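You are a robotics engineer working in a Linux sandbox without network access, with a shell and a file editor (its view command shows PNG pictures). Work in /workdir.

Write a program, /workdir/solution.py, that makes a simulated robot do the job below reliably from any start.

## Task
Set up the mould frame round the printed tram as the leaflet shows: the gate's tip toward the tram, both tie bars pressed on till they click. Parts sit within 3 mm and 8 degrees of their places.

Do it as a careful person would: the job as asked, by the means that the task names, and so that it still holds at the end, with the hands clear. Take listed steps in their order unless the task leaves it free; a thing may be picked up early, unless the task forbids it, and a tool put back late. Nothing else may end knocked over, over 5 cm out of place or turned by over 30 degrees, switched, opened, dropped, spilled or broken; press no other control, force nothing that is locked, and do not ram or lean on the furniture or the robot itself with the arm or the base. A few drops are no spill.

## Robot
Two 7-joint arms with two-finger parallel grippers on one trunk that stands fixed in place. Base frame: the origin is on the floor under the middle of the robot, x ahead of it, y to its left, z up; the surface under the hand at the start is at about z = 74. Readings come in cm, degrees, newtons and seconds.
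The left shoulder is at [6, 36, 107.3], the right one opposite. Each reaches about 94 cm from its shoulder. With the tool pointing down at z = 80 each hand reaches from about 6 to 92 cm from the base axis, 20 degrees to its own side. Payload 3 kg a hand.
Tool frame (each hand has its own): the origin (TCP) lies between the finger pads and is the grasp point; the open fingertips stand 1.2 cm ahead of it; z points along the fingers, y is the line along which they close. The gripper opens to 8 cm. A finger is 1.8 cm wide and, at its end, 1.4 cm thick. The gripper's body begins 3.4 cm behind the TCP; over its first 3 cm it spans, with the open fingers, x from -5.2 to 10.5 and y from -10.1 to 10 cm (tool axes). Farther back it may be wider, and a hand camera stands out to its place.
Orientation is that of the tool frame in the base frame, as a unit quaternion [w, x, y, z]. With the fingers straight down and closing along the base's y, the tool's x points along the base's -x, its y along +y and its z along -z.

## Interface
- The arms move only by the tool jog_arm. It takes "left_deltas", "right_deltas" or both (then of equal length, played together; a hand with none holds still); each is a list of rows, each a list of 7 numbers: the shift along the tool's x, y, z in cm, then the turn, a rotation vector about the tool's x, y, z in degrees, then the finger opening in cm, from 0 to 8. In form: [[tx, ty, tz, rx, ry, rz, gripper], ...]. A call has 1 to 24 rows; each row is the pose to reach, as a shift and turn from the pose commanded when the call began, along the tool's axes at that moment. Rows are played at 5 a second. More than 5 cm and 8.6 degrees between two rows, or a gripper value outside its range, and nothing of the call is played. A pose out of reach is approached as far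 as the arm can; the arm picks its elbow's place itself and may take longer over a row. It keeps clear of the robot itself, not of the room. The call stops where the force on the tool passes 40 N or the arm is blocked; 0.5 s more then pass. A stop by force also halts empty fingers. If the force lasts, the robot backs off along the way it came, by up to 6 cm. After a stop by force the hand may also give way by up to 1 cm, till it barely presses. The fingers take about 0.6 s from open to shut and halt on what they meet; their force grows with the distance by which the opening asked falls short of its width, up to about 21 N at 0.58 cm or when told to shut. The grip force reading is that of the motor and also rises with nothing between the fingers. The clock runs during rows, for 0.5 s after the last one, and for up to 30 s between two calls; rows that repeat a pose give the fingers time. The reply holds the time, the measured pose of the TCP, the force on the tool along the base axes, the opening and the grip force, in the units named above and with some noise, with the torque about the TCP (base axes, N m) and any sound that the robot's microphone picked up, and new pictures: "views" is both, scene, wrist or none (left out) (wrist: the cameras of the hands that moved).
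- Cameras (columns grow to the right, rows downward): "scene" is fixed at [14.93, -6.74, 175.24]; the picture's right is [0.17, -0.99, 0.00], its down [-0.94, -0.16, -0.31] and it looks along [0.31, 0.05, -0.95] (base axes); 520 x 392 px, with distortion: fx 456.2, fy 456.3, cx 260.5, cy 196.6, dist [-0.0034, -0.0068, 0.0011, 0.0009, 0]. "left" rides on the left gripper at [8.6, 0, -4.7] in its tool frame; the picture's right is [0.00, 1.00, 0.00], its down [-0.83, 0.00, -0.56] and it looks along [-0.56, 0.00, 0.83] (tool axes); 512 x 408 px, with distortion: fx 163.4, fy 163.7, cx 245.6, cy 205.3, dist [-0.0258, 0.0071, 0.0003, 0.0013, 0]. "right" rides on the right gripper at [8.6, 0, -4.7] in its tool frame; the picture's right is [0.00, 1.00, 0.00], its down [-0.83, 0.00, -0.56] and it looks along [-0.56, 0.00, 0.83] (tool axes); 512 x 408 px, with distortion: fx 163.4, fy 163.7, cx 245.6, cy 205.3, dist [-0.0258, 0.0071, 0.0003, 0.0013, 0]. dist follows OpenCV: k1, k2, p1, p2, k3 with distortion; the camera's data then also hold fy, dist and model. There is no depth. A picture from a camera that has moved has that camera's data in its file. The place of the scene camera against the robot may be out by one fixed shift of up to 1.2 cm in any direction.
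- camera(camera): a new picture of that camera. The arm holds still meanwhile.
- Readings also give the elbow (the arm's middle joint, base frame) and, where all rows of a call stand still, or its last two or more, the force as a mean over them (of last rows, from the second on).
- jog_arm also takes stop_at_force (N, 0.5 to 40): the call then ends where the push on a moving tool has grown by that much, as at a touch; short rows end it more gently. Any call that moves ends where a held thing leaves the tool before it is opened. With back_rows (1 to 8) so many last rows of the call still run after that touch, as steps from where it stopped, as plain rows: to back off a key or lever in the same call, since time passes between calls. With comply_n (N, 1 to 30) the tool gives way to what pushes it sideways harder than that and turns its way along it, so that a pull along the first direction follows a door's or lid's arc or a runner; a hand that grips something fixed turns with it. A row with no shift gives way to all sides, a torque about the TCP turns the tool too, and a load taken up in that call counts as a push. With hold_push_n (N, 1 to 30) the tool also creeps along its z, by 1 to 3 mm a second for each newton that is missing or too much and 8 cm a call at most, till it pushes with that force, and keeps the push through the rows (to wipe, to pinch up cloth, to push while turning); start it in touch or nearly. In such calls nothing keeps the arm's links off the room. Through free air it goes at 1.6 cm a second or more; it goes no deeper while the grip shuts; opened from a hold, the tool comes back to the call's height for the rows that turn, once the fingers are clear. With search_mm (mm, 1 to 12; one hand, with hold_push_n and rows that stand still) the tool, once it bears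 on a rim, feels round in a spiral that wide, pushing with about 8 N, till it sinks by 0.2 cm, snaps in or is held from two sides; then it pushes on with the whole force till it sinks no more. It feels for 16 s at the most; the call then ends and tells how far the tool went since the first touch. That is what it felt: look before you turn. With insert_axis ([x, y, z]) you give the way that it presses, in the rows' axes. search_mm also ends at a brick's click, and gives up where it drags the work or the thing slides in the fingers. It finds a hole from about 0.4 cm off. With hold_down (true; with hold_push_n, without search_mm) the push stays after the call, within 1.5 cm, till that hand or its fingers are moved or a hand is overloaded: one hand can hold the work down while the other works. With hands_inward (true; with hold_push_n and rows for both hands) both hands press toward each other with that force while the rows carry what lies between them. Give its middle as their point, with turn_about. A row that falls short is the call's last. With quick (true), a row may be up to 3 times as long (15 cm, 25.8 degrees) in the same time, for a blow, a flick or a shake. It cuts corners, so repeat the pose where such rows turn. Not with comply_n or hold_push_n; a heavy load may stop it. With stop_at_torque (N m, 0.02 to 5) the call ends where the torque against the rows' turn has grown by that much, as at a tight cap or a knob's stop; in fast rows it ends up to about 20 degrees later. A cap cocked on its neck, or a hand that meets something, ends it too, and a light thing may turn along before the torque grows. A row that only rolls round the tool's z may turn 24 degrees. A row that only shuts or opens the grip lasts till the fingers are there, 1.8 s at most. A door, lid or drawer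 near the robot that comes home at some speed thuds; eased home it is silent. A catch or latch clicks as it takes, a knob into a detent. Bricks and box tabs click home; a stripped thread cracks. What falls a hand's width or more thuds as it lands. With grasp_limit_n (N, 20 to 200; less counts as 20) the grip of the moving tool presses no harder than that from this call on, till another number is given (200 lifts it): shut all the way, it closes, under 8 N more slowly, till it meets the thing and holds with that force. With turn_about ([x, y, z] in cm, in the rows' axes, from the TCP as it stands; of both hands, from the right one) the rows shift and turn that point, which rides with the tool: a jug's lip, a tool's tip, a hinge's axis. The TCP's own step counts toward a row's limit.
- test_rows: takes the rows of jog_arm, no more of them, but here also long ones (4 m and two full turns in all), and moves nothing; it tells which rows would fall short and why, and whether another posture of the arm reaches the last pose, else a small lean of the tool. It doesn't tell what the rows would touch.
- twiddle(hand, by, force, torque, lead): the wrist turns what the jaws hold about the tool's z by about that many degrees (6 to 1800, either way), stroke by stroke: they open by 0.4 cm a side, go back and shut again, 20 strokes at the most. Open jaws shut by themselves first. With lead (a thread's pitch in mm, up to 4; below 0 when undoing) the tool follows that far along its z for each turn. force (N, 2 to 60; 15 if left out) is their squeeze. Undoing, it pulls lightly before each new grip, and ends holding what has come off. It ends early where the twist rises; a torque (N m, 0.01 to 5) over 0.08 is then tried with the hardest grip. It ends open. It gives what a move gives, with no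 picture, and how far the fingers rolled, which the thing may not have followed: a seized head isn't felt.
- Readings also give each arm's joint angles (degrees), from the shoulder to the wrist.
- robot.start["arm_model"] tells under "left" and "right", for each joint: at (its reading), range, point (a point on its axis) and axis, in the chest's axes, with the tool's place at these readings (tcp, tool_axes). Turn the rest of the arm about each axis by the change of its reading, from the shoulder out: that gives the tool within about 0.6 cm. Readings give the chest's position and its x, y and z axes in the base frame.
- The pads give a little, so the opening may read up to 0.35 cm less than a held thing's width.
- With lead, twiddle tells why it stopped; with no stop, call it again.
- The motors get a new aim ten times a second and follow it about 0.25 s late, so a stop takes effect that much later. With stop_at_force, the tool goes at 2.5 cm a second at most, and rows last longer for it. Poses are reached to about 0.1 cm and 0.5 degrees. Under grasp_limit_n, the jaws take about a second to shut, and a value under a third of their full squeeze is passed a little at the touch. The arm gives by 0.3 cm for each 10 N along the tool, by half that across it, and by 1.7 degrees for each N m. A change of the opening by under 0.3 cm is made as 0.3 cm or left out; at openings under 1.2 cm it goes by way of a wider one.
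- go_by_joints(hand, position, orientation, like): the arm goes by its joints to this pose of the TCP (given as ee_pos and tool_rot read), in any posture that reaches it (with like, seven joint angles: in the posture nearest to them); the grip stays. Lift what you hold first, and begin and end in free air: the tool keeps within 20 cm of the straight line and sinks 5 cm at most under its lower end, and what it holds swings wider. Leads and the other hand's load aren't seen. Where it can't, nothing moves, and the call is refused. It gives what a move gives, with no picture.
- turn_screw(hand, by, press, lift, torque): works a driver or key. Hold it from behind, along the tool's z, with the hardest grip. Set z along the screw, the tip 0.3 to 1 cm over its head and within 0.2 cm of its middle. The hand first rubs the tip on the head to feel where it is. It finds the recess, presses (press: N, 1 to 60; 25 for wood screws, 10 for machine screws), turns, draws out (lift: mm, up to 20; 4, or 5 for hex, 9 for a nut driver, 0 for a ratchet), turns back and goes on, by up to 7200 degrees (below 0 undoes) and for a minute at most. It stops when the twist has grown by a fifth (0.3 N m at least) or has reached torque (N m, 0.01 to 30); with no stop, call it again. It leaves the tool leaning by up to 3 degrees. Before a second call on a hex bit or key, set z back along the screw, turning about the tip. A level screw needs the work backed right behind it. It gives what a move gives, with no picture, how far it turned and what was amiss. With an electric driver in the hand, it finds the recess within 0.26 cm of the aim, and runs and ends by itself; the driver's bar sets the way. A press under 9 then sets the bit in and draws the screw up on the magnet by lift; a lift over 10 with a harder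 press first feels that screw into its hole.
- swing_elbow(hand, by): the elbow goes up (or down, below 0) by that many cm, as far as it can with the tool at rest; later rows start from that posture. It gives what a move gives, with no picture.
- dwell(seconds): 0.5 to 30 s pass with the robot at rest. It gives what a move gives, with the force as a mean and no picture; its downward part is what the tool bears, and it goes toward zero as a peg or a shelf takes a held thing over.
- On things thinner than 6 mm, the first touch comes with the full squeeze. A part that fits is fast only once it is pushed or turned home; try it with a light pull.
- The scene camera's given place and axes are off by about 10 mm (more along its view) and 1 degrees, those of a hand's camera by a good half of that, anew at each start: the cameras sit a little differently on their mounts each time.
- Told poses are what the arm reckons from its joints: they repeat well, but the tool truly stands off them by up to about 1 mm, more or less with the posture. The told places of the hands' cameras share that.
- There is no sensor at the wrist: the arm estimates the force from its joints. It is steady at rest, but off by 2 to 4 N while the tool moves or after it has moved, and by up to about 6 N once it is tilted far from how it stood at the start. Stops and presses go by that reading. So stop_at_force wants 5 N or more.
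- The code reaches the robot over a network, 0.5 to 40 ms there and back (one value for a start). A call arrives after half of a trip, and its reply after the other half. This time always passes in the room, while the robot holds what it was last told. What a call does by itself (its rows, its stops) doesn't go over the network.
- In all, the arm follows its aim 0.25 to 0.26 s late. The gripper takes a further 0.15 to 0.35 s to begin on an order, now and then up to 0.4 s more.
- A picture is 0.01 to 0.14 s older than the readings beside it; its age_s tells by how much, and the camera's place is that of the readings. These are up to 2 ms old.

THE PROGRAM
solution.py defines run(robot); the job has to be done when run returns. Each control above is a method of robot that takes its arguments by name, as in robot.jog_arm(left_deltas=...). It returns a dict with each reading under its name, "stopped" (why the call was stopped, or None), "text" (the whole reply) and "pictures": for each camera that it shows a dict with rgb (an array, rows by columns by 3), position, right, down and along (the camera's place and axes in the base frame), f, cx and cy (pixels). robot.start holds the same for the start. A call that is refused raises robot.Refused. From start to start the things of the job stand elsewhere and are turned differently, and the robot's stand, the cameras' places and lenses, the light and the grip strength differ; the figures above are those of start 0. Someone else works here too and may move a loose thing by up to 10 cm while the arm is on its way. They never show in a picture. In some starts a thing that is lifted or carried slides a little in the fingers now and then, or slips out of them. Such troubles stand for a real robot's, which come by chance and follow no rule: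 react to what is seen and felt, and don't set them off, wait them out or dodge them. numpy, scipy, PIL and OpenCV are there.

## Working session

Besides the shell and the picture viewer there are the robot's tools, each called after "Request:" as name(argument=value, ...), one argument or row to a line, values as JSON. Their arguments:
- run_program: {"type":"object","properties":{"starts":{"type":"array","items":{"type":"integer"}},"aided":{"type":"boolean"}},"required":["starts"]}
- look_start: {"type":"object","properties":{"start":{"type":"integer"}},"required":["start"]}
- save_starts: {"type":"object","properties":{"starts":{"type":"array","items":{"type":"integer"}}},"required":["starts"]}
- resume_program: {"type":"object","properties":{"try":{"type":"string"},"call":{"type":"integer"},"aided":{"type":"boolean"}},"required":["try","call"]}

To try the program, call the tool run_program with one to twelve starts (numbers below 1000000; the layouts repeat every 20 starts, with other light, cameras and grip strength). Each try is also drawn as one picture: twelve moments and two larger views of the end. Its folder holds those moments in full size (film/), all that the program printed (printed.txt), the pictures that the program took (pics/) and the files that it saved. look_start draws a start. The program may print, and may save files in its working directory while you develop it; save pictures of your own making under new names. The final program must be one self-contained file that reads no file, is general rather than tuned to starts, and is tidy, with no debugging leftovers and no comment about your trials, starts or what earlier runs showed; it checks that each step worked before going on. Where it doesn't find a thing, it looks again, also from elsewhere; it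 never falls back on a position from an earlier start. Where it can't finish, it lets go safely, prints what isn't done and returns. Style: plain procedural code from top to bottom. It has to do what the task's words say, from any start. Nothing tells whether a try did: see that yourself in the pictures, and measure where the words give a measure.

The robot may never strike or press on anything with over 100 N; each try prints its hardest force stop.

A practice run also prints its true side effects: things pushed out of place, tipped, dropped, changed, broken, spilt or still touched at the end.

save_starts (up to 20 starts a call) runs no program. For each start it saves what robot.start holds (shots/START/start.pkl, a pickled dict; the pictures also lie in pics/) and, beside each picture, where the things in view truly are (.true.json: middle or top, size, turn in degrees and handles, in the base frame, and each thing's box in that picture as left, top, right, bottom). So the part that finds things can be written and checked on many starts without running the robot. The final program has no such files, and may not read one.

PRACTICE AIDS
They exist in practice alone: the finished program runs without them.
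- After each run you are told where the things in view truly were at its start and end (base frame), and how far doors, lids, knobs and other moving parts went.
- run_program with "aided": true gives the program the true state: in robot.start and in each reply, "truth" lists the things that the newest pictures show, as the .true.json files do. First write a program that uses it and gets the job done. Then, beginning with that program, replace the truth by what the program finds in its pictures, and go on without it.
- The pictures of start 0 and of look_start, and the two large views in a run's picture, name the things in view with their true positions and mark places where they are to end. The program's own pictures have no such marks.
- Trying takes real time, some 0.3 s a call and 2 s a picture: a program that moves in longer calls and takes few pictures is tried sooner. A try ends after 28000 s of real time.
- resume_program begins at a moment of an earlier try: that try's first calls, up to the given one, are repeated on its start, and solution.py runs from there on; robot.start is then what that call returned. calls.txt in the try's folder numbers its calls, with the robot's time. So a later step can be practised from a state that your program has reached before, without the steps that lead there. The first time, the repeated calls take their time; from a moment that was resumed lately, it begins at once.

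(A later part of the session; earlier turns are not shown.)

```bash
cd /workdir && cat src/c_lying.py src/d_room.py src/e_move.py
```

```text
# ---------------------------------------------------------------- finding a part that may lie any way up

RESTS = [np.eye(4), turn("x", 90), turn("x", -90), turn("x", 180), turn("y", 90), turn("y", -90)]
LOOK_ALIKE = {  # moves of a part about its centre that hardly change its outline
    "bed": [turn("z", 180), *(shift(z=-0.58) @ turn(axis, 180) for axis in "xy")],
    "cone": RESTS[1:], "tram": RESTS[1:4], "gate": RESTS[1:4], "tie bar": RESTS[1:4],
    "long wall": [shift(1.2), shift(-1.2)], "short wall": [shift(1.2), shift(-1.2), turn("y", 90)],
}
MARKS = {  # dark spots on a part, each with a plain spot near it and the way that both face
    "tram": [[(x, 0, 2.11), (x + 0.7, 0, 2.11), (0, 0, 1)] for x in (-1.4, 0, 1.4)]
    + [[(x, y, 1.28), (x, y, 0.6), (0, y, 0)] for x in (-1.8, -0.9, 0, 0.9, 1.8) for y in (-1, 1)],
    "tie bar": [[(x, 0, 0), (0.65 * x, 0, 0), (0, 0, -1)] for x in (-LONG_SLOT, LONG_SLOT)],
}


def rest_of(pose):
    """The number of the rest that a pose is nearest to."""
    return int(np.argmax([rest[2, :3] @ pose[2, :3] for rest in RESTS]))


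def centre(thing):
    return apply(thing.pose, SHAPES[thing.kind].middle)


def levelled(thing, most=90):
    """The pose of a thing without its slant, if that is no more than so many degrees."""
    up = thing.pose[:3, :3] @ RESTS[rest_of(thing.pose)][2, :3]
    slant = Rotation.align_vectors([0, 0, 1], up)[0].as_rotvec(degrees=True)
    if np.linalg.norm(slant) > most:
        return thing.pose
    return from_row([*centre(thing), *slant]) @ shift(*-centre(thing)) @ thing.pose


def resting(thing):
    return levelled(thing, 2.5)


def colour_cloud(kind, views, others, middle, extent):
    """A grid of points over the table, and how surely all the views that show each see a part's colour there."""
    cell = np.clip(SHAPES[kind].radius / 9, 0.2, 0.3)
    steps = np.arange(-extent, extent, cell)
    grid = np.stack(np.meshgrid(middle[0] + steps, middle[1] + steps, np.arange(TABLE, TABLE + 12, cell), indexing="ij"), -1)
    plane = grid.reshape(len(steps), -1, 3)
    pixels = [project(view, plane) for view in views]
    shown = np.array([sample(view.area, at, cv2.INTER_NEAREST) > 0 for view, at in zip(views, pixels)])
    colours = np.array([sample(colour_map(view, "lying wall" if "wall" in kind else kind), at)
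                        for view, at in zip(views, pixels)])
    likely = (shown * colours > 0.1).sum(0) >= 2
    for view, open_to_view in zip(views, shown):
        open_to_view[likely] &= ~hidden(plane[likely], camera_pose(view)[:3, 3], others)
    sure = np.where(shown, colours, 1).min(0) * likely * (shown.sum(0) >= 2)
    return grid, sure.reshape(grid.shape[:3])


def cloud_poses(kind, views, others, middle, extent, count):
    """Poses at which a part best fills its colour cloud, found by letting many random guesses climb."""
    grid, sure = colour_cloud(kind, views, others, middle, extent)
    if sure.sum() < 12:
        return []
    shape, random = SHAPES[kind], np.random.default_rng(0)
    skin = random.choice(shape.skin, 120) - shape.middle
    half = (shape.high - shape.low) / 2
    inner, halo = skin * (1 - 0.15 / half), skin + 0.7 * unit(skin * (abs(skin) / half) ** 4 / half ** 2)
    corners = box(*np.c_[-half, half].ravel())

    def merit(places, turns):
        def seen(points):
            points = places[:, None] + points @ turns.as_matrix().transpose(0, 2, 1)
            return ndimage.map_coordinates(sure, ((points - grid[0, 0, 0]) / (grid[0, 0, 1, 2] - TABLE)).T, order=1).mean(0)
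        return seen(inner) - 0.6 * seen(halo)

    places = random.choice(grid.reshape(-1, 3), 3000, p=sure.ravel() / sure.sum())
    turns = Rotation.from_euler("z", random.uniform(0, 7, (3000, 1))) * Rotation.from_matrix(random.choice(RESTS, 3000)[:, :3, :3])
    scores = merit(places, turns)
    for step in np.geomspace(1, 0.1, 60):
        keep = np.argsort(-scores)[:max(int(0.93 * len(scores)), 150)]
        places, turns, scores = places[keep], turns[keep], scores[keep]
        new_places = places + random.normal(0, 0.15 * step * shape.radius, places.shape)
        new_turns = Rotation.from_rotvec(random.normal(0, 0.3 * step, places.shape)) * turns
        new_scores = merit(new_places, new_turns)
        better = new_scores > scores
        places[better], turns[better], scores[better] = new_places[better], new_turns[better], new_scores[better]
    poses, taken = [], []
    for best in np.argsort(-scores):
        pose = from_row([*places[best], *turns[best].as_rotvec(degrees=True)])
        outline = apply(pose, corners)
        if scores[best] > 0.15 and all(np.linalg.norm(outline[:, None] - other, axis=2).min(1).max() > 1 for other in taken):
            poses.append(pose @ shift(*-shape.middle))
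            taken.append(outline)
    return poses[:count]


def mark_match(thing, views):
    """Above zero where the marks of a part show where they should, below zero where they do not."""
    darkness = []
    for view, (mark, plain, normal) in itertools.product(views, MARKS.get(thing.kind, ())):
        points = apply(thing.pose, np.array([mark, plain], float))
        pixels = project(view, points)[None]
        facing = unit(camera_pose(view)[:3, 3] - points[0]) @ thing.pose[:3, :3] @ normal
        if facing > 0.45 and sample(view.area, pixels, cv2.INTER_NEAREST).all():
            darkness.append(1 - np.divide(*sample(view.image, pixels)[0].mean(1) + 1))
    return np.clip(np.mean(darkness) - 0.1, -0.2, 0.2) if darkness else 0.0


def poised(thing, heights):
    """Whether a part touches what is under it on all sides of its centre."""
    points = apply(thing.pose, SHAPES[thing.kind].skin)
    touching = points[points[:, 2] < TABLE + heights[map_cells(points)] + 0.25] - centre(thing)
    return len(touching) > 0 and (touching @ lathe(0, 0, (1, 0)).T).max(0).min() > -0.3


def free_fit(kind, pose, views, others, heights):
    """Fits a part from a rough pose, both as it is and lying level on what is under it. Returns the better."""
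    results = []
    for free in (1, 0):
        thing = make_thing(kind, pose @ turn("z", np.degrees(np.arctan2(pose[2, 1], pose[2, 0])) * (kind == "cone")))
        if not free:
            thing.pose = levelled(thing)
            points = apply(thing.pose, SHAPES[kind].skin)
            thing.pose = shift(z=TABLE + np.median(heights[map_cells(points)]) - points[:, 2].min()) @ thing.pose
        for scale, reaches in ((1, (5, 4, 3)), (0.3, (2, 1.5))):
            spread = scale * np.array([1, 1, 0.1 + free, 10 * free, 10 * free, 10])
            thing.pose, support = fit(thing, views, others, spread, reaches, shift(*centre(thing)))
        sunk = max(TABLE - 0.2 - apply(thing.pose, SHAPES[kind].corners)[:, 2].min(), 0)
        likelihood = 0.03 * (not free) + 0.15 * poised(thing, heights) + 0.04 * (thing.pose[2, 2] > 0.4) - 0.2 - sunk
        merit = support + mark_match(thing, views) + likelihood
        thing.score = merit * np.sqrt(max(colour_match(thing, views, others), 0))
        results.append(thing)
    return max(results, key=lambda thing: thing.score)


def find_lying(guess, views, others):
    """The best match, with a score, for a part that close views should show near a pose, whichever way it lies."""
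    kind, shape = guess.kind, SHAPES[guess.kind]
    heights = widen(paint(job.surroundings, others), 0.3)
    poses = [guess.pose, *cloud_poses(kind, views, others, centre(guess), shape.radius + 4, 6)]
    found = []
    for _ in range(3):
        found += [free_fit(kind, pose, views, others, heights) for pose in poses]
        best = max(found, key=lambda thing: thing.score)
        poses = [best.pose @ shift(*shape.middle) @ step @ shift(*-shape.middle) for step in [np.eye(4), *LOOK_ALIKE[kind]]]
    if "wall" in kind and best.pose[2, 2] < 0:
        best.pose = best.pose @ shift(z=WALL) @ turn("x", 180)
    return best


# ---------------------------------------------------------------- room for the hand

CELL, MAP_CORNER, MAP_SIZE = 0.1, np.array([15.0, -65.0]), (900, 1300)
MARGINS = (0.1, 0.2, 0.4, 0.8)
SQUEEZE = 6.5  # the cost of going by the bare surroundings, whose map is about 1 cm too wide
CROWDING = (SQUEEZE, 4.0, 1.5, 0.3, 0.0)


def stereo_points(view, neighbours):
    """Points above the table on which a view and its neighbours agree, found by sweeping a level plane."""
    def straighten(source):
        fx, fy, cx, cy, *distortion = source.lens
        matrix = np.array([[fx, 0, cx], [0, fy, cy], [0, 0, 1]])
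        grey = cv2.GaussianBlur(source.image.mean(2), (0, 0), 0.8)
        grey = cv2.undistort(np.where(source.area > 0, grey, -1e4).astype(np.float32), matrix, np.array(distortion))
        return grey, camera_pose(source)[:3, :3] @ np.linalg.inv(matrix), camera_pose(source)[:3, 3]

    def mean(image):
        return cv2.blur(image, (9, 9))

    grey, rays, eye = straighten(view)
    spread = np.sqrt(np.maximum(mean(grey ** 2) - mean(grey) ** 2, 1))
    others = [straighten(source) for source in neighbours]
    drops = 1 / np.linspace(1 / (eye[2] - TABLE + 2), 1 / 11, 110)
    scores = np.ones((len(drops), *grey.shape), np.float32)
    for score, drop in zip(scores, drops):
        for other, other_rays, other_eye in others:
            warp = np.linalg.inv(other_rays) @ (rays - np.outer(eye - other_eye, rays[2]) / drop)
            moved = cv2.warpPerspective(other, warp, grey.shape[::-1], borderValue=-1e4,
                                        flags=cv2.INTER_LINEAR | cv2.WARP_INVERSE_MAP)
            likeness = mean(grey * moved) - mean(grey) * mean(moved)
            variance = (spread ** 2 + mean(moved ** 2) - mean(moved) ** 2) / 2
            np.minimum(score, np.where(mean(moved) > 0, likeness / np.maximum(variance, 1), 0), out=score)
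    level, best = scores.argmax(0), scores.max(0)
    scores[abs(np.arange(len(drops), dtype=np.int16)[:, None, None] - level.astype(np.int16)) < 8] = 0
    sure = (best > 0.8) & (best > scores.max(0) + 0.1) & (spread > 4) & (mean(grey) > 0)
    agreeing = sum(np.roll(sure, step, (0, 1)) & (abs(np.roll(level, step, (0, 1)) - level) < 3)
                   for step in np.ndindex(5, 5))
    rows, columns = np.nonzero(sure & (agreeing > 14))
    directions = np.c_[columns, rows, np.ones(len(rows))] @ rays.T
    points = eye - directions * (drops[level[rows, columns]] / directions[:, 2])[:, None]
    return points[(directions[:, 2] < -0.2) & (points[:, 2] > TABLE + 1.5)]


def map_cells(points):
    cells = ((points[..., :2] - MAP_CORNER) / CELL).round().astype(int)
    return tuple(np.clip(cells, 0, np.array(MAP_SIZE) - 1).T)


def paint(heights, things):
    """Raises a height map to the tops of things."""
    heights = heights.copy()
    solids = [apply(thing.pose, solid) for thing in things for solid in SHAPES[thing.kind].solids]
    layer = np.zeros(MAP_SIZE, np.float32)
    for solid in sorted(solids, key=lambda solid: solid[:, 2].max()):
        outline = ((solid[:, :2] - MAP_CORNER) / CELL * 16)[:, ::-1].astype(np.int32)
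        cv2.fillConvexPoly(layer, cv2.convexHull(outline), float(solid[:, 2].max() - TABLE), cv2.LINE_8, 4)
    return np.maximum(heights, layer)


def widen(heights, margin):
    size = 2 * round(margin / CELL) + 1
    return cv2.dilate(heights, cv2.getStructuringElement(cv2.MORPH_ELLIPSE, (size, size)))


def map_surroundings(points, views, things):
    """The heights of whatever stands about and is none of the known things, and where the mat lies."""
    axes = [corner + 0.5 * (np.arange(size // 5) + 0.4) for corner, size in zip(MAP_CORNER, MAP_SIZE)]
    grid = np.stack(np.meshgrid(*axes, [TABLE], indexing="ij"), -1)[:, :, 0]
    mat = cv2.resize(colour_at("mat", grid, views, things), MAP_SIZE[::-1]) > 0.6
    known = widen(paint(np.zeros(MAP_SIZE, np.float32), things), 2.0) > 0
    _, which, counts = np.unique((points / 1.2).round(), axis=0, return_inverse=True, return_counts=True)
    points = points[(counts[which.ravel()] > 5) & ~(mat | known)[map_cells(points)]]
    heights = np.zeros(MAP_SIZE, np.float32)
    np.maximum.at(heights, map_cells(points), points[:, 2] - TABLE)
    heights = cv2.morphologyEx(heights, cv2.MORPH_CLOSE, np.ones((31, 31), np.uint8))
    heights = np.maximum(heights, cv2.morphologyEx(heights * (heights > 9), cv2.MORPH_CLOSE, np.ones((1, 131), np.uint8)))
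    patches, _ = ndimage.label(cv2.erode(mat.astype(np.uint8), np.ones((11, 11), np.uint8)))
    largest = patches == np.argmax(np.bincount(patches.ravel())[1:]) + 1
    mat = cv2.fillConvexPoly(np.zeros(MAP_SIZE, np.uint8), cv2.convexHull(cv2.findNonZero(largest.astype(np.uint8))), 1)
    return np.maximum(widen(heights, 0.2), widen(heights * (heights > 9), 0.8)), mat > 0


def make_room(things):
    """Height maps of everything: a bare one, then one widened by each of the margins."""
    bare = paint(-widen(-job.surroundings, 1.0), things)
    heights = paint(job.surroundings, things)
    return [widen(bare, MARGINS[0])] + [widen(heights, margin) for margin in MARGINS]


def crowding(room, tool, opening, load=()):
    """The cost of how close the hand and its load come to anything at a pose, or on the way straight down to it."""
    fingers = FINGER_SKIN + np.sign(FINGER_SKIN) * [0, opening / 2, 0]
    points = apply(tool, np.vstack([fingers, BODY_SKIN, *load]))
    cells, height, least = map_cells(points), points[:, 2] - TABLE, np.inf
    for cost, heights in zip(CROWDING, room):
        if (height - heights[cells]).min() < 0.1:
            break
        least = cost
    return least


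# ---------------------------------------------------------------- moving

UPPER_ARM, FOREARM, WRIST_OFFSET, HAND = 32.66, 39.28, 8.8, 20.7
GIVE = 0.03  # cm for each newton
NATURAL_POSTURE = [0, 0, 0, 135, 0, 45, 0]


def reading(hand, name):
    return np.array(job.reply[f"{hand}_{name}"], float)


def tool_pose(hand):
    pose = shift(*reading(hand, "ee_pos"))
    pose[:3, :3] = Rotation.from_quat(np.roll(reading(hand, "tool_rot"), -1)).as_matrix()
    return pose


def take_view(hand):
    picture = job.robot.camera(camera=hand)["pictures"][hand]
    view = make_view(hand, picture, tool_pose(hand), float(reading(hand, "grip_width")))
    view.area = open_area(view)
    return view


def shoulder(hand):
    return np.array(job.robot.start["chest position"]) + job.robot.start["arm_model"][hand]["point"][1]


def heading(hand, pose):
    """The tool's turn about the vertical, and how far that is from the middle of the wrist's range."""
    x, y, _ = pose[:3, 3] - shoulder(hand)
    middle = np.degrees(np.arctan2(y, x)) - 45 * SIDE[hand]
    _, _, sine, cosine = Rotation.from_matrix((pose @ DOWN)[:3, :3]).as_quat()
    roll = (2 * np.degrees(np.arctan2(sine, cosine)) - middle + 180) % 360 - 180
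    return middle + roll, roll


def arm_shape(hand, pose):
    """For a pose of the tool: the distance from shoulder to wrist, and the wrist's bend with the elbow up."""
    axis = pose[:3, 2]
    arm = pose[:3, 3] - HAND * axis - shoulder(hand)
    along, across = arm @ axis, np.linalg.norm(np.cross(arm, axis)) - WRIST_OFFSET
    span = np.hypot(along, across)
    cosine = (span ** 2 + FOREARM ** 2 - UPPER_ARM ** 2) / (2 * span * FOREARM)
    return span, np.degrees(np.arctan2(across, along) - np.arccos(np.clip(cosine, -1, 1))) - 12


def posture_cost(hand, tool):
    """How awkward it is for an arm to bring the tool straight down to a pose."""
    roll, over = abs(heading(hand, tool)[1]), -SIDE[hand] * tool[1, 3]
    span, bend = arm_shape(hand, tool)
    spare, fold = UPPER_ARM + FOREARM - span, min(span, arm_shape(hand, shift(z=9) @ tool)[0])
    outward = tool[:2, 2] @ unit(tool[:2, 3] - shoulder(hand)[:2])  # leaning so brings the wrist down to the table
    roll += 0.6 * max(np.degrees(np.arccos(-tool[2, 2].clip(-1, 1))) - 40, 0)
    if roll > 162 or spare < 0.8 or over > 38 or fold < 19.5 or bend < -20 or outward > 0.75:
        return np.inf
    excess = np.maximum([roll - 130, 5 - spare, over + 5, over - 20, 22.5 - fold, -3 - bend], 0)
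    return 0.002 * roll + excess @ [0.03, 0.15, 0.01, 0.1, 1.0, 0.1]


def path(hand, start, goal, stride=4.0):
    """Poses on a straight line, turning the way round that the wrist can."""
    yaws = [heading(hand, pose)[0] for pose in (start, goal)]
    if gap(start, goal)[1] < 20:
        yaws[1] = yaws[0] + (yaws[1] - yaws[0] + 180) % 360 - 180
    leans = [to_row(turn("z", -yaw) @ pose @ DOWN)[3:] for yaw, pose in zip(yaws, (start, goal))]
    angle = abs(yaws[1] - yaws[0]) + np.linalg.norm(leans[1] - leans[0])
    count = int(max(gap(start, goal)[0] / stride, angle / 8)) + 1
    ends = [np.r_[pose[:3, 3], yaw, lean] for pose, yaw, lean in zip((start, goal), yaws, leans)]
    return [shift(*step[:3]) @ turn("z", step[3]) @ from_row([0, 0, 0, *step[4:]]) @ DOWN
            for step in np.linspace(*ends, count + 1)[1:]]


def jog(hand, poses, **options):
    """Plays poses as rows. Returns why the arm stopped short, or None."""
    for first in range(0, len(poses), 20):
        batch = poses[first:first + 20]
        rows = [[*map(float, to_row(inverse(job.aim[hand]) @ pose)), float(job.opening[hand])] for pose in batch]
        job.reply = job.robot.jog_arm(**{f"{hand}_deltas": rows}, **options)
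        job.aim[hand] = tool_pose(hand) if job.reply["stopped"] else batch[-1]
        job.clicked |= "snap" in job.reply["text"].partition("heard:")[2]
        if job.load and (reading(job.load.hand, "grip_width") < 0.15 or "left the tool" in job.reply["text"]):
            job.load, job.focus = None, tool_pose(hand)[:2, 3]
            raise Setback("it slipped out of the fingers")
        if job.reply["stopped"]:
            return job.reply["stopped"]
    return None


def move(hand, goal, stride=4.0):
    """Moves straight through free air."""
    for _ in range(3):
        stopped = jog(hand, path(hand, job.aim[hand], goal, stride) + [goal])
        check(not stopped, f"the arm was stopped ({stopped})")
        miss = to_row(inverse(goal) @ tool_pose(hand))
        if np.linalg.norm(miss[:3]) < 0.2 and np.linalg.norm(miss[3:]) < 1.0:
            job.aim[hand] = goal @ from_row(0.2 * miss)
            return
        job.aim[hand] = tool_pose(hand)
    check(np.linalg.norm(miss[:3]) < 1 and np.linalg.norm(miss[3:]) < 4, "the arm fell short of its aim")


def creep(hand, goal, force=8, stride=0.5):
    """Moves slowly toward a pose till the tool gets there or meets something. Returns how far short it is."""
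    for _ in range(3):
        stopped = jog(hand, path(hand, job.aim[hand], goal, stride) + [goal], stop_at_force=force)
        short = gap(goal, tool_pose(hand))[0]
        if stopped or short < 0.3:
            break
        job.aim[hand] = tool_pose(hand)
    return short


def lower(hand, goal):
    """Creeps down to a pose that should be free."""
    check(creep(hand, goal) < 0.25, "the hand met something on its way down")


def bear_down(hand, force, seconds, **options):
    """Pushes with a force for a while, then takes the strain off the arm again."""
    stopped = jog(hand, [job.aim[hand]] * int(5 * seconds), hold_push_n=force, **options)
    here = tool_pose(hand)
    if not stopped:
        job.aim[hand] = shift(z=-GIVE * reading(hand, "wrist_force")[2]) @ here
        jog(hand, [here] * 2)


def set_opening(hand, opening):
    job.opening[hand] = opening
    jog(hand, [job.aim[hand]] * 3)
    return float(reading(hand, "grip_width"))


def above(x, y, height):
    """The tool pointing down at a height over the table."""
    return shift(x, y, TABLE + height) @ DOWN


def parking(hand):
    return above(32, 60 * SIDE[hand], 36)


def travel(hand, goal, opening, lowest=12, also=()):
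    """Goes to a pose over everything that stands in the way: up, across and straight down.
    The other hand makes way first, and the fingers take their new opening on the way across."""
    other = next(name for name in SIDE if name != hand)
    if gap(job.aim[other], parking(other))[0] > 2 and gap(goal, parking(hand))[0] > 2:
        travel(other, parking(other), 8.0, 24)
    room = make_room([*job.things, *also])
    load = [apply(job.load.in_hand, SHAPES[job.load.part.kind].skin)] if job.load else []
    for height in np.arange(lowest, max(lowest + 1, 32), 2):
        ends = [shift(z=max(TABLE + height - pose[2, 3], 0)) @ pose for pose in (job.aim[hand], goal)]
        if not any(crowding(room, shift(z=-1.5) @ pose, 8, load) for pose in path(hand, *ends, 1.5)):
            break
    if gap(job.aim[hand], ends[0])[0] > 0.1:
        move(hand, ends[0])
    job.opening[hand] = opening
    move(hand, ends[1])
    if crowding(room, goal, opening) >= SQUEEZE:
        lower(hand, goal)
    elif gap(ends[1], goal)[0] > 0.01:
        move(hand, goal)


def untangle(hand):
    """Brings an arm whose shoulder or wrist has wound itself up back to its natural posture."""
    if abs(reading(hand, "joint angles")[[0, 2, 4]]).max() < 75:
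        return
    ready = above(46, 28 * SIDE[hand], 36)
    try:
        travel(hand, ready, 8.0, 36)
    except Setback:
        check(tool_pose(hand)[2, 3] > TABLE + 24, "the arm cannot get clear")
    job.reply = job.robot.go_by_joints(hand=hand, position=ready[:3, 3].tolist(), orientation=[0, 0, 1, 0],
                                       like=NATURAL_POSTURE)
    job.aim[hand] = tool_pose(hand)
```

```bash
cd /workdir && cat src/g_survey.py src/h_plan.py
```

```text
# ---------------------------------------------------------------- looking round

def view_from(hand, pose):
    travel(hand, pose, 8.0, pose[2, 3] - TABLE)
    return take_view(hand)


def side_view(hand, thing, angles=(90, -90, 60, -60, 120, -120)):
    """A picture of a thing from across its length, which shows its ends and its height."""
    room, options = make_room(job.things), []
    for angle, back, height in itertools.product(angles, (5, 0), (14, 20)):
        pose = upright(shift(*centre(thing) - thing.pose[:3, 3]) @ thing.pose @ turn("z", 90))
        pose = pose @ turn("z", angle - 90) @ shift(-back) @ DOWN
        pose[2, 3] = TABLE + height
        cost = 0.02 * abs(abs(angle) - 90) - 0.1 * back + 0.1 * height + 0.003 * gap(job.aim[hand], pose)[1]
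        options.append((cost + posture_cost(hand, pose) + crowding(room, shift(z=-1) @ pose, 8), pose))
    cost, pose = min(options, key=lambda option: option[0])
    check(cost < np.inf, "it cannot be seen from the side")
    return view_from(hand, pose)


def views_round(thing):
    """Close pictures of a thing from as many as four sides."""
    room, spot, views = make_room(job.things + [thing]), centre(thing), []
    hand = "left" if spot[1] > 0 else "right"
    middle, roll = heading(hand, shift(*spot) @ DOWN)
    for angle in (-125, -40, 40, 125):
        options = []
        for swing, back, height in itertools.product((0, 20, -20), (2, -3, 7), (10, 13, 16, 20)):
            pose = shift(*spot[:2], max(spot[2] - 1, TABLE) + height) @ turn("z", middle - roll + angle + swing)
            pose = pose @ shift(-back) @ DOWN
            cost = 0.02 * abs(swing) + 0.2 * abs(back - 2) + 0.2 * height + posture_cost(hand, pose)
            options.append((cost + 3 * crowding(room, shift(z=-1) @ pose, 8), pose))
        cost, pose = min(options, key=lambda option: option[0])
        if cost < 8:
            travel(hand, pose, 8.0, pose[2, 3] - TABLE, [thing])
            views.append(take_view(hand))
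    return views


def sweep(hand, nearer):
    """Pictures from high up over this hand's half of the table."""
    inner = {"left": 8, "right": -2}[hand]
    stations = [(44, inner + 12 * SIDE[hand], 28)]
    stations += [(54 + 6 * (i % 2), inner + (24 - 6 * i) * SIDE[hand], 30) for i in range(5)]
    return [view_from(hand, above(x - nearer, y, height)) for x, y, height in stations]


def find_base(views):
    """Finds the base and, roughly, how the camera of these views sits on its hand."""
    hand, results = views[0].hand, []
    job.mount[hand] = np.eye(4)
    for pose in footprint_peaks("base", np.eye(4), views, [], (58, 0), 40, 6):
        for angle in (0, 180):
            job.mount[hand] = np.eye(4)
            base = make_thing("base", pose @ turn("z", angle))
            base.pose, support = fit(base, views, [], (1, 1, 0, 0, 0, 5), (8, 6, 4, 3, 2, 1.5), None, (0.5,) * 6)
            arrow = apply(base.pose, np.array([[[9.25, 0, PLATE]]]))
            red = max(sample(colour_map(view, "gate"), project(view, arrow))[0, 0] for view in views)
            results.append((support + 0.1 * red, base, job.mount[hand]))
    score, base, job.mount[hand] = max(results, key=lambda result: result[0], default=(0, None, np.eye(4)))
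    check(score > 0.55, "the base is not to be seen")
    return base


def circle(hand, base):
    """Pictures of the base from the sides that the wrist can turn to."""
    views = []
    sides = [base.pose @ turn("z", angle) @ DOWN for angle in (0, 90, 180, 270)]
    for side in sorted(sides, key=lambda pose: heading(hand, pose)[1] * -SIDE[hand]):
        for back, height in ((0, 11.5), (6, 15)):
            pose = shift(z=height) @ side @ shift(-back)
            if abs(heading(hand, pose)[1]) < 150 and posture_cost(hand, pose) < np.inf:
                move(hand, pose)
                views.append(take_view(hand))
    return views


def calibrate(hand, base, views, high_views):
    """Learns from views of the base, taken from several sides, how the camera truly sits on the hand.
    The high views leave open how far the camera and the base are both shifted, so such shifts are tried."""
    rough_pose, rough_mount, told = base.pose, job.mount[hand], high_views[0].told
    for offset in sorted(itertools.product((0, 0.7, -0.7, 1.4, -1.4), repeat=2), key=np.linalg.norm):
        base.pose, job.mount[hand] = shift(*offset) @ rough_pose, inverse(told) @ shift(*offset) @ told @ rough_mount
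        for reaches in ((12, 10, 8, 6, 4, 3), (3, 2, 2, 1.5, 1.5)):
            base.pose, _ = fit(base, views + high_views[::2], [], (1, 1, 0, 0, 0, 2), reaches, None, (0.7,) * 6)
            for view in views + high_views:
                view.area = open_area(view)
        if min(fit(base, [view], [], (0,) * 6, (1.5,))[1] for view in views) > 0.5:
            job.base[hand] = base.pose
            return
    raise Setback("the base does not look as it should")


def loose(kind):
    return [thing for thing in job.things if thing.kind == kind and thing.place is None]


def besides(part):
    return [thing for thing in job.things if thing is not part]


def missing(kind):
    return len(PLACES[kind]) - sum(thing.kind == kind for thing in job.things)


def survey(nearer):
    """Learns where the base, the parts and the obstacles are."""
    views, points = [], []
    for hand in ("right", "left"):
        high = sweep(hand, nearer)
        base = find_base(high)
        calibrate(hand, base, circle(hand, base), high)
        views += high
        points += [stereo_points(high[i], [high[i - 1], high[i + 1]]) for i in range(2, len(high) - 1)]
    job.things = [base, *find_rack(views, [base], (58, 0), 42)]
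    for kind in SMALL_PARTS:
        job.things += find(kind, views, job.things, (58, 0), 42, missing(kind))
    job.surroundings, job.mat = map_surroundings(np.vstack(points), views, job.things)


def refit(thing, views):
    """Sharpens the pose of a resting thing. Returns how well the views show it there."""
    others = besides(thing)
    trial = make_thing(thing.kind, thing.pose)
    free = thing.kind != "cone" or abs(thing.pose[2, 2]) < 0.9
    trial.pose, _ = fit(trial, views, others, (0.5, 0.5, 0.05, 0.3, 0.3, 5 * free), (6, 4, 3))
    trial.pose, support = fit(trial, views, others, (0.2, 0.2, 0.05, 0.5, 0.5, 2 * free), (2, 1.5, 1.5))
    score = support * colour_match(trial, views, others)
    if score > FAINT:
        thing.pose = trial.pose
    return score


def locate(kind, views, middle, extent):
    """Looks closely at the places where a missing part was left or seems to be. Adds it to the known things if it is there."""
    guesses = [job.left] if job.left and job.left.kind == kind else []
    if "wall" not in kind:
        guesses += find(kind, views, job.things, middle, extent, 1, 2 * CLEAR)
    guesses += [make_thing(kind, pose) for pose in cloud_poses(kind, views, job.things, middle, extent, 30)]
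    guesses += [job.taken] if job.taken and job.taken.kind == kind else []
    tried = []
    for guess in guesses:
        fresh = all(np.linalg.norm(centre(guess) - centre(other)) > 3 for other in tried)
        if fresh and (len(tried) < 3 or guess is job.taken):
            tried.append(guess)
            close = views_round(guess)
            part = find_lying(guess, close, job.things) if len(close) > 1 else None
            if part and part.score > 0.45 and not any(overlap(part, other) for other in loose(kind)):
                job.things.append(part)
                return True
    return False


def look_again(points):
    """Takes new pictures round some points and brings what is known of the loose things there up to date."""
    views = []
    for x, y in points:
        hand = "left" if y > 0 else "right"
        untangle(hand)
        views += [view_from(hand, above(np.clip(x + dx, 36, 66), np.clip(y + dy, -42, 42), 26))
                  for dx, dy in ((-4, -8), (8, 0), (-4, 8))]
    middle = np.mean(points, axis=0)
    extent = 16 + abs(points - middle).max()
    for thing in job.things[1:]:
        near = abs(thing.pose[:2, 3] - middle).max() < extent
        if near and thing.place is None and refit(thing, views) <= FAINT:
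            job.things = besides(thing)
    rack = loose("block") + [wall for wall in loose("long wall") + loose("short wall") if rest_of(wall.pose) == 0]
    if not loose("block") or missing("long wall") or missing("short wall"):
        others = [thing for thing in job.things if not any(thing is piece for piece in rack)]
        found = find_rack(views, others, middle, extent + 6)
        if len(found) > len(rack):
            job.things = others + found
    for kind in PLACES:
        while missing(kind) > 0 and locate(kind, views, middle, extent + 4):
            job.left = job.taken = None


# ---------------------------------------------------------------- choosing a grasp

GRIPS = {  # heights of the grasp point over the part's foot, its offsets along the part, the turns that look alike
    "bed": ((1.45, 1.9, 2.3), (0, 1.5, 3, 4.5), (0,)),
    "cone": ((1.35, 1.55, 1.75), (0, 0.45), range(0, 360, 15)),
    "tram": ((1.9, 2.2, 2.55), (0, 0.8, 1.6), (0, 180)),
    "gate": ((1.9, 2.2, 2.55), (0,), (0,)),
    "long wall": ((4.55, 5.0), (0, 1, 2), (0, 180)),
    "short wall": ((4.55, 5.0), (0, 0.6), (0, 180)),
    "tie bar": ((1.35, 1.6, 1.9), (0, 1, 2, 3.1), (0, 180)),
}
DETOUR_COST = 2.5


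@functools.cache
def grasp_options(kind):
    """The ways to hold a part, cheapest first. Grip is the tool's pose on the part as the fingers come down,
    hold once they are shut: a part that is taken askew turns between them, and must be set down again."""
    heights, offsets, alike = GRIPS[kind]
    skews = (0,) if kind == "cone" or "wall" in kind else (0, 15, -15, 30, -30) + (45, -45) * (kind == "tie bar")
    options = []
    for yaw in sorted({0, 180, *alike, *((90, 270) if kind in ("tram", "gate") else ())}):
        crosswise = kind != "cone" and yaw % 180 > 0
        width = np.ptp(apply(turn("z", -yaw), SHAPES[kind].corners)[:, 1])
        along = {0} if crosswise else {*offsets, *(-x for x in offsets)}
        for offset, height, lean, skew in itertools.product(along, heights, (0, 10, -10, 20, -20, 30, 40), skews):
            spot = shift(-0.99 * (kind == "gate" and crosswise)) @ turn("z", yaw) @ shift(offset, 0, height)
            hold, grip = (spot @ turn("z", angle) @ turn("y", lean) @ DOWN for angle in (0, skew))
            span = (width + (1.8 + 0.03 * abs(lean)) * abs(np.sin(np.radians(skew)))) / np.cos(np.radians(skew))
            for spare in (1.4, 0.8):
                cost = (2 * abs(offset) / max(*offsets, 0.1) + 2 * (height - heights[0]) + 0.07 * abs(lean)
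                        + 0.6 * (spare < 1) + 1.5 * crosswise + 0.04 * abs(skew))
                if span + spare <= 8 and not (skew and crosswise):
                    options.append(SimpleNamespace(cost=cost, grip=grip, hold=hold, width=width, span=span,
                                                   opening=max(span + spare, 1.3), laid=np.eye(4), after=np.eye(4),
                                                   direct=not skew and not (kind == "gate" and crosswise)))
    return sorted(options, key=lambda option: option.cost)


def turns_left(kind, pose):
    """How many quarter turns in the hand it takes to set a part upright. A long one cannot be held by its ends."""
    rest = rest_of(pose)
    if rest == 0 or rest == 3 and "wall" in kind:
        return 0
    return 2 if rest == 3 or rest < 3 and SHAPES[kind].radius > 4 else 1


def hand_depths(lean):
    """How far the fingers and the rest of the hand reach below the grasp point when the tool leans."""
    return [-apply(turn("y", lean) @ DOWN, skin)[:, 2].min() for skin in (FINGER_SKIN, BODY_SKIN)]


def grasp_points(corners, face, lean, pitch):
    """Good grasp points, with their costs, on a part that is taken at a lean and set down pitched about the y axis.
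    Corners and face (the smaller of the two that the pads meet) are about the part's centre."""
    cell, tool = 0.05, turn("y", lean) @ DOWN
    reach = np.linalg.norm(corners[:, ::2], axis=1).max() + 1.5
    steps = np.arange(-reach, reach, cell)
    local = np.stack(np.meshgrid(steps, [0], steps, indexing="ij"), -1)[:, 0]
    touched = np.zeros(local.shape[:2], np.float32)
    outline = (apply(inverse(tool), face)[:, ::-2] + reach) / cell
    cv2.fillConvexPoly(touched, cv2.convexHull((outline * 16).astype(np.int32)), cell ** 2, cv2.LINE_8, 4)
    area = cv2.boxFilter(touched, -1, (38, 36), anchor=(14, 18), normalize=False, borderType=cv2.BORDER_CONSTANT)
    points = apply(tool, local)
    cost = (1 + 0.1 * np.linalg.norm(points, axis=-1)) / np.sqrt(np.maximum(area, 1e-4))
    cost[(area < 0.07) | (local[..., 2] > apply(inverse(tool), corners)[:, 2].min() + 3)] = np.inf
    for angle in (0, pitch):
        fingers, body = hand_depths(lean + angle)
        height = apply(turn("y", angle), points)[..., 2] - apply(turn("y", angle), corners)[:, 2].min()
        cost[(height < fingers + 0.11) | (height < body + 0.35)] = np.inf
    chosen = []
    while len(chosen) < 6 and cost.min() < np.inf:
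        best = np.unravel_index(cost.argmin(), cost.shape)
        chosen.append((cost[best], points[best]))
        cost[np.linalg.norm(points - points[best], axis=-1) < 0.15 * reach] = np.inf
    return chosen


@functools.cache
def turn_options(kind, rest):
    """The ways to hold a part that is not upright, cheapest first. Laid is its pose as it is set down again:
    turned nearer to upright (a squat part drops the last degrees by itself) or, failing that, as it lay."""
    shape, options = SHAPES[kind], []
    for yaw in (0, 90, 180, 270):
        lying = turn("z", yaw) @ RESTS[rest] @ shift(*-shape.middle)
        corners = apply(lying, shape.corners)
        width = np.ptp(corners[:, 1])
        face = min((corners[side * corners[:, 1] > width / 2 - 0.03] for side in (1, -1)),
                   key=lambda face: np.ptp(face[:, ::2], axis=0).prod())
        for pitch in (0, 90, -90, 80, -80, 70, -70) if width < 7 else ():
            after, short = turn("y", 90 * np.sign(pitch)) @ lying, -abs(pitch) % 90
            points = apply(after, shape.corners) - apply(after, shape.skin.mean(0))
            foot = points[points[:, 2] < points[:, 2].min() + 0.1]
            tipping = np.degrees(np.arctan2(np.ptp(foot[:, 0]), np.ptp(points[:, 2])))
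            stands = (foot[:, :2].min(0) < 0).all() and (foot[:, :2].max(0) > 0).all() and short < 0.6 * tipping
            if pitch and not (stands and turns_left(kind, after) < turns_left(kind, lying)):
                continue
            laid = shift(z=-apply(turn("y", pitch), corners)[:, 2].min()) @ turn("y", pitch) @ lying
            for lean in range(max(-50, -50 - pitch), min(81, 81 - pitch), 10):
                for cost, point in grasp_points(corners, face, lean, pitch):
                    grip = inverse(lying) @ shift(*point) @ turn("y", lean) @ DOWN
                    cost += 0.06 * short + 3e-4 * (lean ** 2 + (lean + pitch) ** 2)
                    options += [SimpleNamespace(cost=cost + 0.6 * (spare < 1), grip=grip, hold=grip, width=width, span=width,
                                                opening=width + spare, laid=laid, after=after, pitch=pitch)
                                for spare in (1.4, 0.8)]
    least = min(option.cost for option in options if option.pitch)
    for option in options:
        option.cost = option.cost - least if option.pitch else option.cost + 4
    return sorted(options, key=lambda option: option.cost)


def reach_cost(hand, tool):
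    """How awkward a pose of the tool is for an arm, the more so where it has failed before."""
    return posture_cost(hand, tool) + 3 * sum(apart(tool, pose) < 1.2 and gap(tool, pose)[1] < 13 for pose in job.failed)


def release_opening(option):
    return max(option.width + 0.7, 1.3)


def sight_cost(kind, pose, grip):
    """How much of a part the base would hide from the camera of the hand that holds it."""
    eye = apply(pose @ grip, np.array([8.6, 0, -4.7]))
    return 1.5 * hidden(apply(shift(z=0.7) @ pose, SHAPES[kind].corners[::3]), eye, job.things[:1]).mean()


def best_goal(kind, hand, option, goals, room, limit):
    """The cheapest of the goals at which a part held so can be set down, with its cost."""
    best = limit, None
    for cost, goal in sorted(((posture_cost(hand, goal @ option.grip), goal) for goal in goals), key=lambda c: c[0]):
        if cost < best[0]:
            cost += 0.2 * crowding(room, goal @ option.grip, release_opening(option))
        if cost < best[0]:
            cost += sight_cost(kind, goal, option.grip)
        if cost < best[0]:
            best = cost, goal
    return best


def plan_turn(part, room, limit):
    """The best hand and grasp for a part that is not upright, if one costs less than the limit."""
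    best, pose = None, resting(part)
    for option in turn_options(part.kind, rest_of(pose)):
        if option.cost >= limit:
            break
        tool = pose @ option.grip
        cost, hand = min((option.cost + reach_cost(hand, tool), hand) for hand in SIDE)
        if cost < limit and (cost := cost + crowding(room, tool, option.opening)) < limit:
            limit = cost
            best = SimpleNamespace(**{**vars(option), "cost": cost}, part=part, hand=hand, start=tool, goal=None)
    return best


def plan_grasp(part, place, room, limit):
    """The best hand and grasp for a part, if one costs less than the limit.
    Its goal is None where the part must first be set down in the open."""
    if turns_left(part.kind, part.pose):
        return plan_turn(part, room, limit)
    goals = [job.things[0].pose @ place @ turn("z", angle) for angle in GRIPS[part.kind][2]]
    detour = np.inf if "wall" in part.kind else DETOUR_COST
    best, pose = None, resting(part)
    for option in grasp_options(part.kind):
        least = option.cost + (0 if option.direct else detour)
        if least >= limit:
            continue
        tool = pose @ option.grip
        costs = {hand: reach_cost(hand, tool) for hand in SIDE}
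        if least + min(costs.values()) >= limit:
            continue
        extra = crowding(room, tool, option.opening)
        if least + min(costs.values()) + extra >= limit:
            continue
        extra += sight_cost(part.kind, part.pose, option.grip)
        if not option.direct:
            extra += 10 * np.mean(room[0][map_cells(apply(tool @ inverse(option.hold), SHAPES[part.kind].skin))] > 0)
        for hand in SIDE:
            cost = option.cost + costs[hand] + extra
            if cost < limit:
                onward, goal = best_goal(part.kind, hand, option, goals * option.direct, room,
                                         min(detour, limit - cost + 0.01))
                if cost + onward < limit:
                    limit = cost + onward
                    best = SimpleNamespace(**{**vars(option), "cost": limit}, part=part, hand=hand, start=tool, goal=goal)
    return best


def free_steps(part, place, room):
    """Straight slides over the table that bring a part to where it can be grasped, best first."""
    outline = apply(part.pose, SHAPES[part.kind].skin)
    steps = []
    for angle in np.radians(np.arange(0, 360, 15)):
        way = np.array([np.cos(angle), np.sin(angle), 0])
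        touching = np.inf
        for distance in np.arange(0, 15.1, 0.5):
            cells = map_cells(outline + way * distance)
            before, touching = touching, np.count_nonzero(room[0][cells])
            if touching > before or not on_table(part.pose[:3, 3] + way * distance):
                break
            if distance in (2, 3.5, 5, 7, 9.5, 12, 15) and not room[-2][cells].any():
                plan = plan_grasp(make_thing(part.kind, shift(*way * distance) @ part.pose), place, room, 3.6)
                if plan:
                    steps.append((plan.cost + 0.25 * distance, way * distance))
    return sorted(steps, key=lambda step: step[0])


def on_table(point):
    """Whether a point lies on the mat or close by it."""
    return any(job.mat[map_cells(point + offset)] for offset in rect(-2.5, 2.5, -2.5, 2.5, 0))


def plan_push(part, place, room, limit):
    """The best way to push a part, from the side with the closed fingertips, to where it can be grasped."""
    corners = apply(part.pose, SHAPES[part.kind].corners)
    corners = corners[corners[:, 2] < TABLE + 0.8] if part.kind == "gate" else corners
    faces = ConvexHull(corners[:, :2] - part.pose[:2, 3]).equations
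    best, beside_part = SimpleNamespace(cost=limit, hand=None), make_room([part])
    for step_cost, step in free_steps(part, place, room):
        way = unit(step)
        face = faces[np.argmax(faces[:, :2] @ way[:2] / faces[:, 2])]
        inward, slant = np.r_[-face[:2], 0], -face[:2] @ way[:2]
        contact = part.pose[:3, 3] + way * face[2] / slant
        if slant < 0.8:
            continue
        for lean, yaw in itertools.product((0, 15, -15, 30, 45), range(0, 360, 15)):
            cost = step_cost + 8 * (1 - slant) + 0.05 * abs(lean)
            if cost >= best.cost:
                break
            tool = turn("z", np.degrees(np.arctan2(inward[1], inward[0])) + yaw) @ turn("y", lean) @ DOWN
            tips = apply(tool, FINGER_SKIN)
            tool = shift(z=0.4 - tips[:, 2].min()) @ tool
            tips = apply(tool, FINGER_SKIN)
            tips = tips[tips[:, 2] < SHAPES[part.kind].high[2]]
            leading = tips[tips @ inward > (tips @ inward).max() - 0.04].mean(0)
            tool = shift(*(contact - leading)[:2], TABLE) @ tool
            start, end = shift(*-0.35 * inward) @ tool, shift(*step) @ tool
            posture, hand = min((max(reach_cost(hand, start), posture_cost(hand, end)), hand) for hand in SIDE)
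            cost += posture + 0.5 * (yaw % 90 > 0) + 3 * max(leading[2] - 0.8, 0)
            tight = 0
            for pose in [end, start] + [shift(*step * share) @ tool for share in np.linspace(0, 1, 8)[:-1]]:
                if cost + tight < best.cost:
                    tight = max(tight, crowding(room, pose, 0))
            if cost + tight < best.cost and crowding(beside_part, start, 0) < np.inf:
                best = SimpleNamespace(cost=cost + tight, part=part, hand=hand, start=start, end=end)
    return best if best.hand else None


def open_spot(load, place, room):
    """A pose on the bare mat to which a held part can be taken, and from which it can be taken further.
    Returns it with the pose in which the part then comes to rest."""
    free = cv2.distanceTransform((job.mat & (room[1] == 0)).astype(np.uint8), cv2.DIST_L2, 5)[::20, ::20] * CELL
    kind, spots = load.part.kind, []
    sunk = apply(load.after, SHAPES[kind].corners)[:, 2].min()
    for cell, yaw in itertools.product(np.argsort(-free, axis=None)[:60], range(0, 360, 30)):
        spot = shift(*MAP_CORNER + np.array(np.unravel_index(cell, free.shape)) * 20 * CELL, TABLE) @ turn("z", yaw)
        spots.append((posture_cost(load.hand, spot @ load.laid @ load.hold) - 0.2 * free.flat[cell], spot))
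    best = np.inf, None, None
    for cost, spot in sorted(spots, key=lambda option: option[0]):
        pose, after = spot @ load.laid, spot @ shift(z=-sunk) @ load.after
        if cost < best[0] and not room[-1][map_cells(apply(pose, SHAPES[kind].skin))].any():
            cost += crowding(room, pose @ load.hold, load.opening)
            if cost < best[0]:
                plan = plan_grasp(make_thing(kind, after), place, room, min(best[0] - cost, DETOUR_COST))
                best = min(best, (cost + (plan.cost if plan else 8), pose, after), key=lambda option: option[0])
    check(best[0] < np.inf, "there is no room to set it down")
    return best[1:]


PLACES = {  # where the parts go, in the frame's axes
    "bed": [shift(0, 0, PLATE)],
    "cone": [shift(u, v, PLATE + BED) for u, v in BED_STUDS],
    "tram": [shift(TRAM_POCKET, 0, PLATE + POCKET)],
    "gate": [shift(GATE_POCKET, 0, PLATE + POCKET)],
    "long wall": [shift(0, side * LONG_SLOT, PLATE) for side in (1, -1)],
    "short wall": [shift(side * SHORT_SLOT, 0, PLATE) @ turn("z", 90) for side in (1, -1)],
    "tie bar": [shift(side * SHORT_SLOT, 0, POST) @ turn("z", 90) for side in (1, -1)],
}
```

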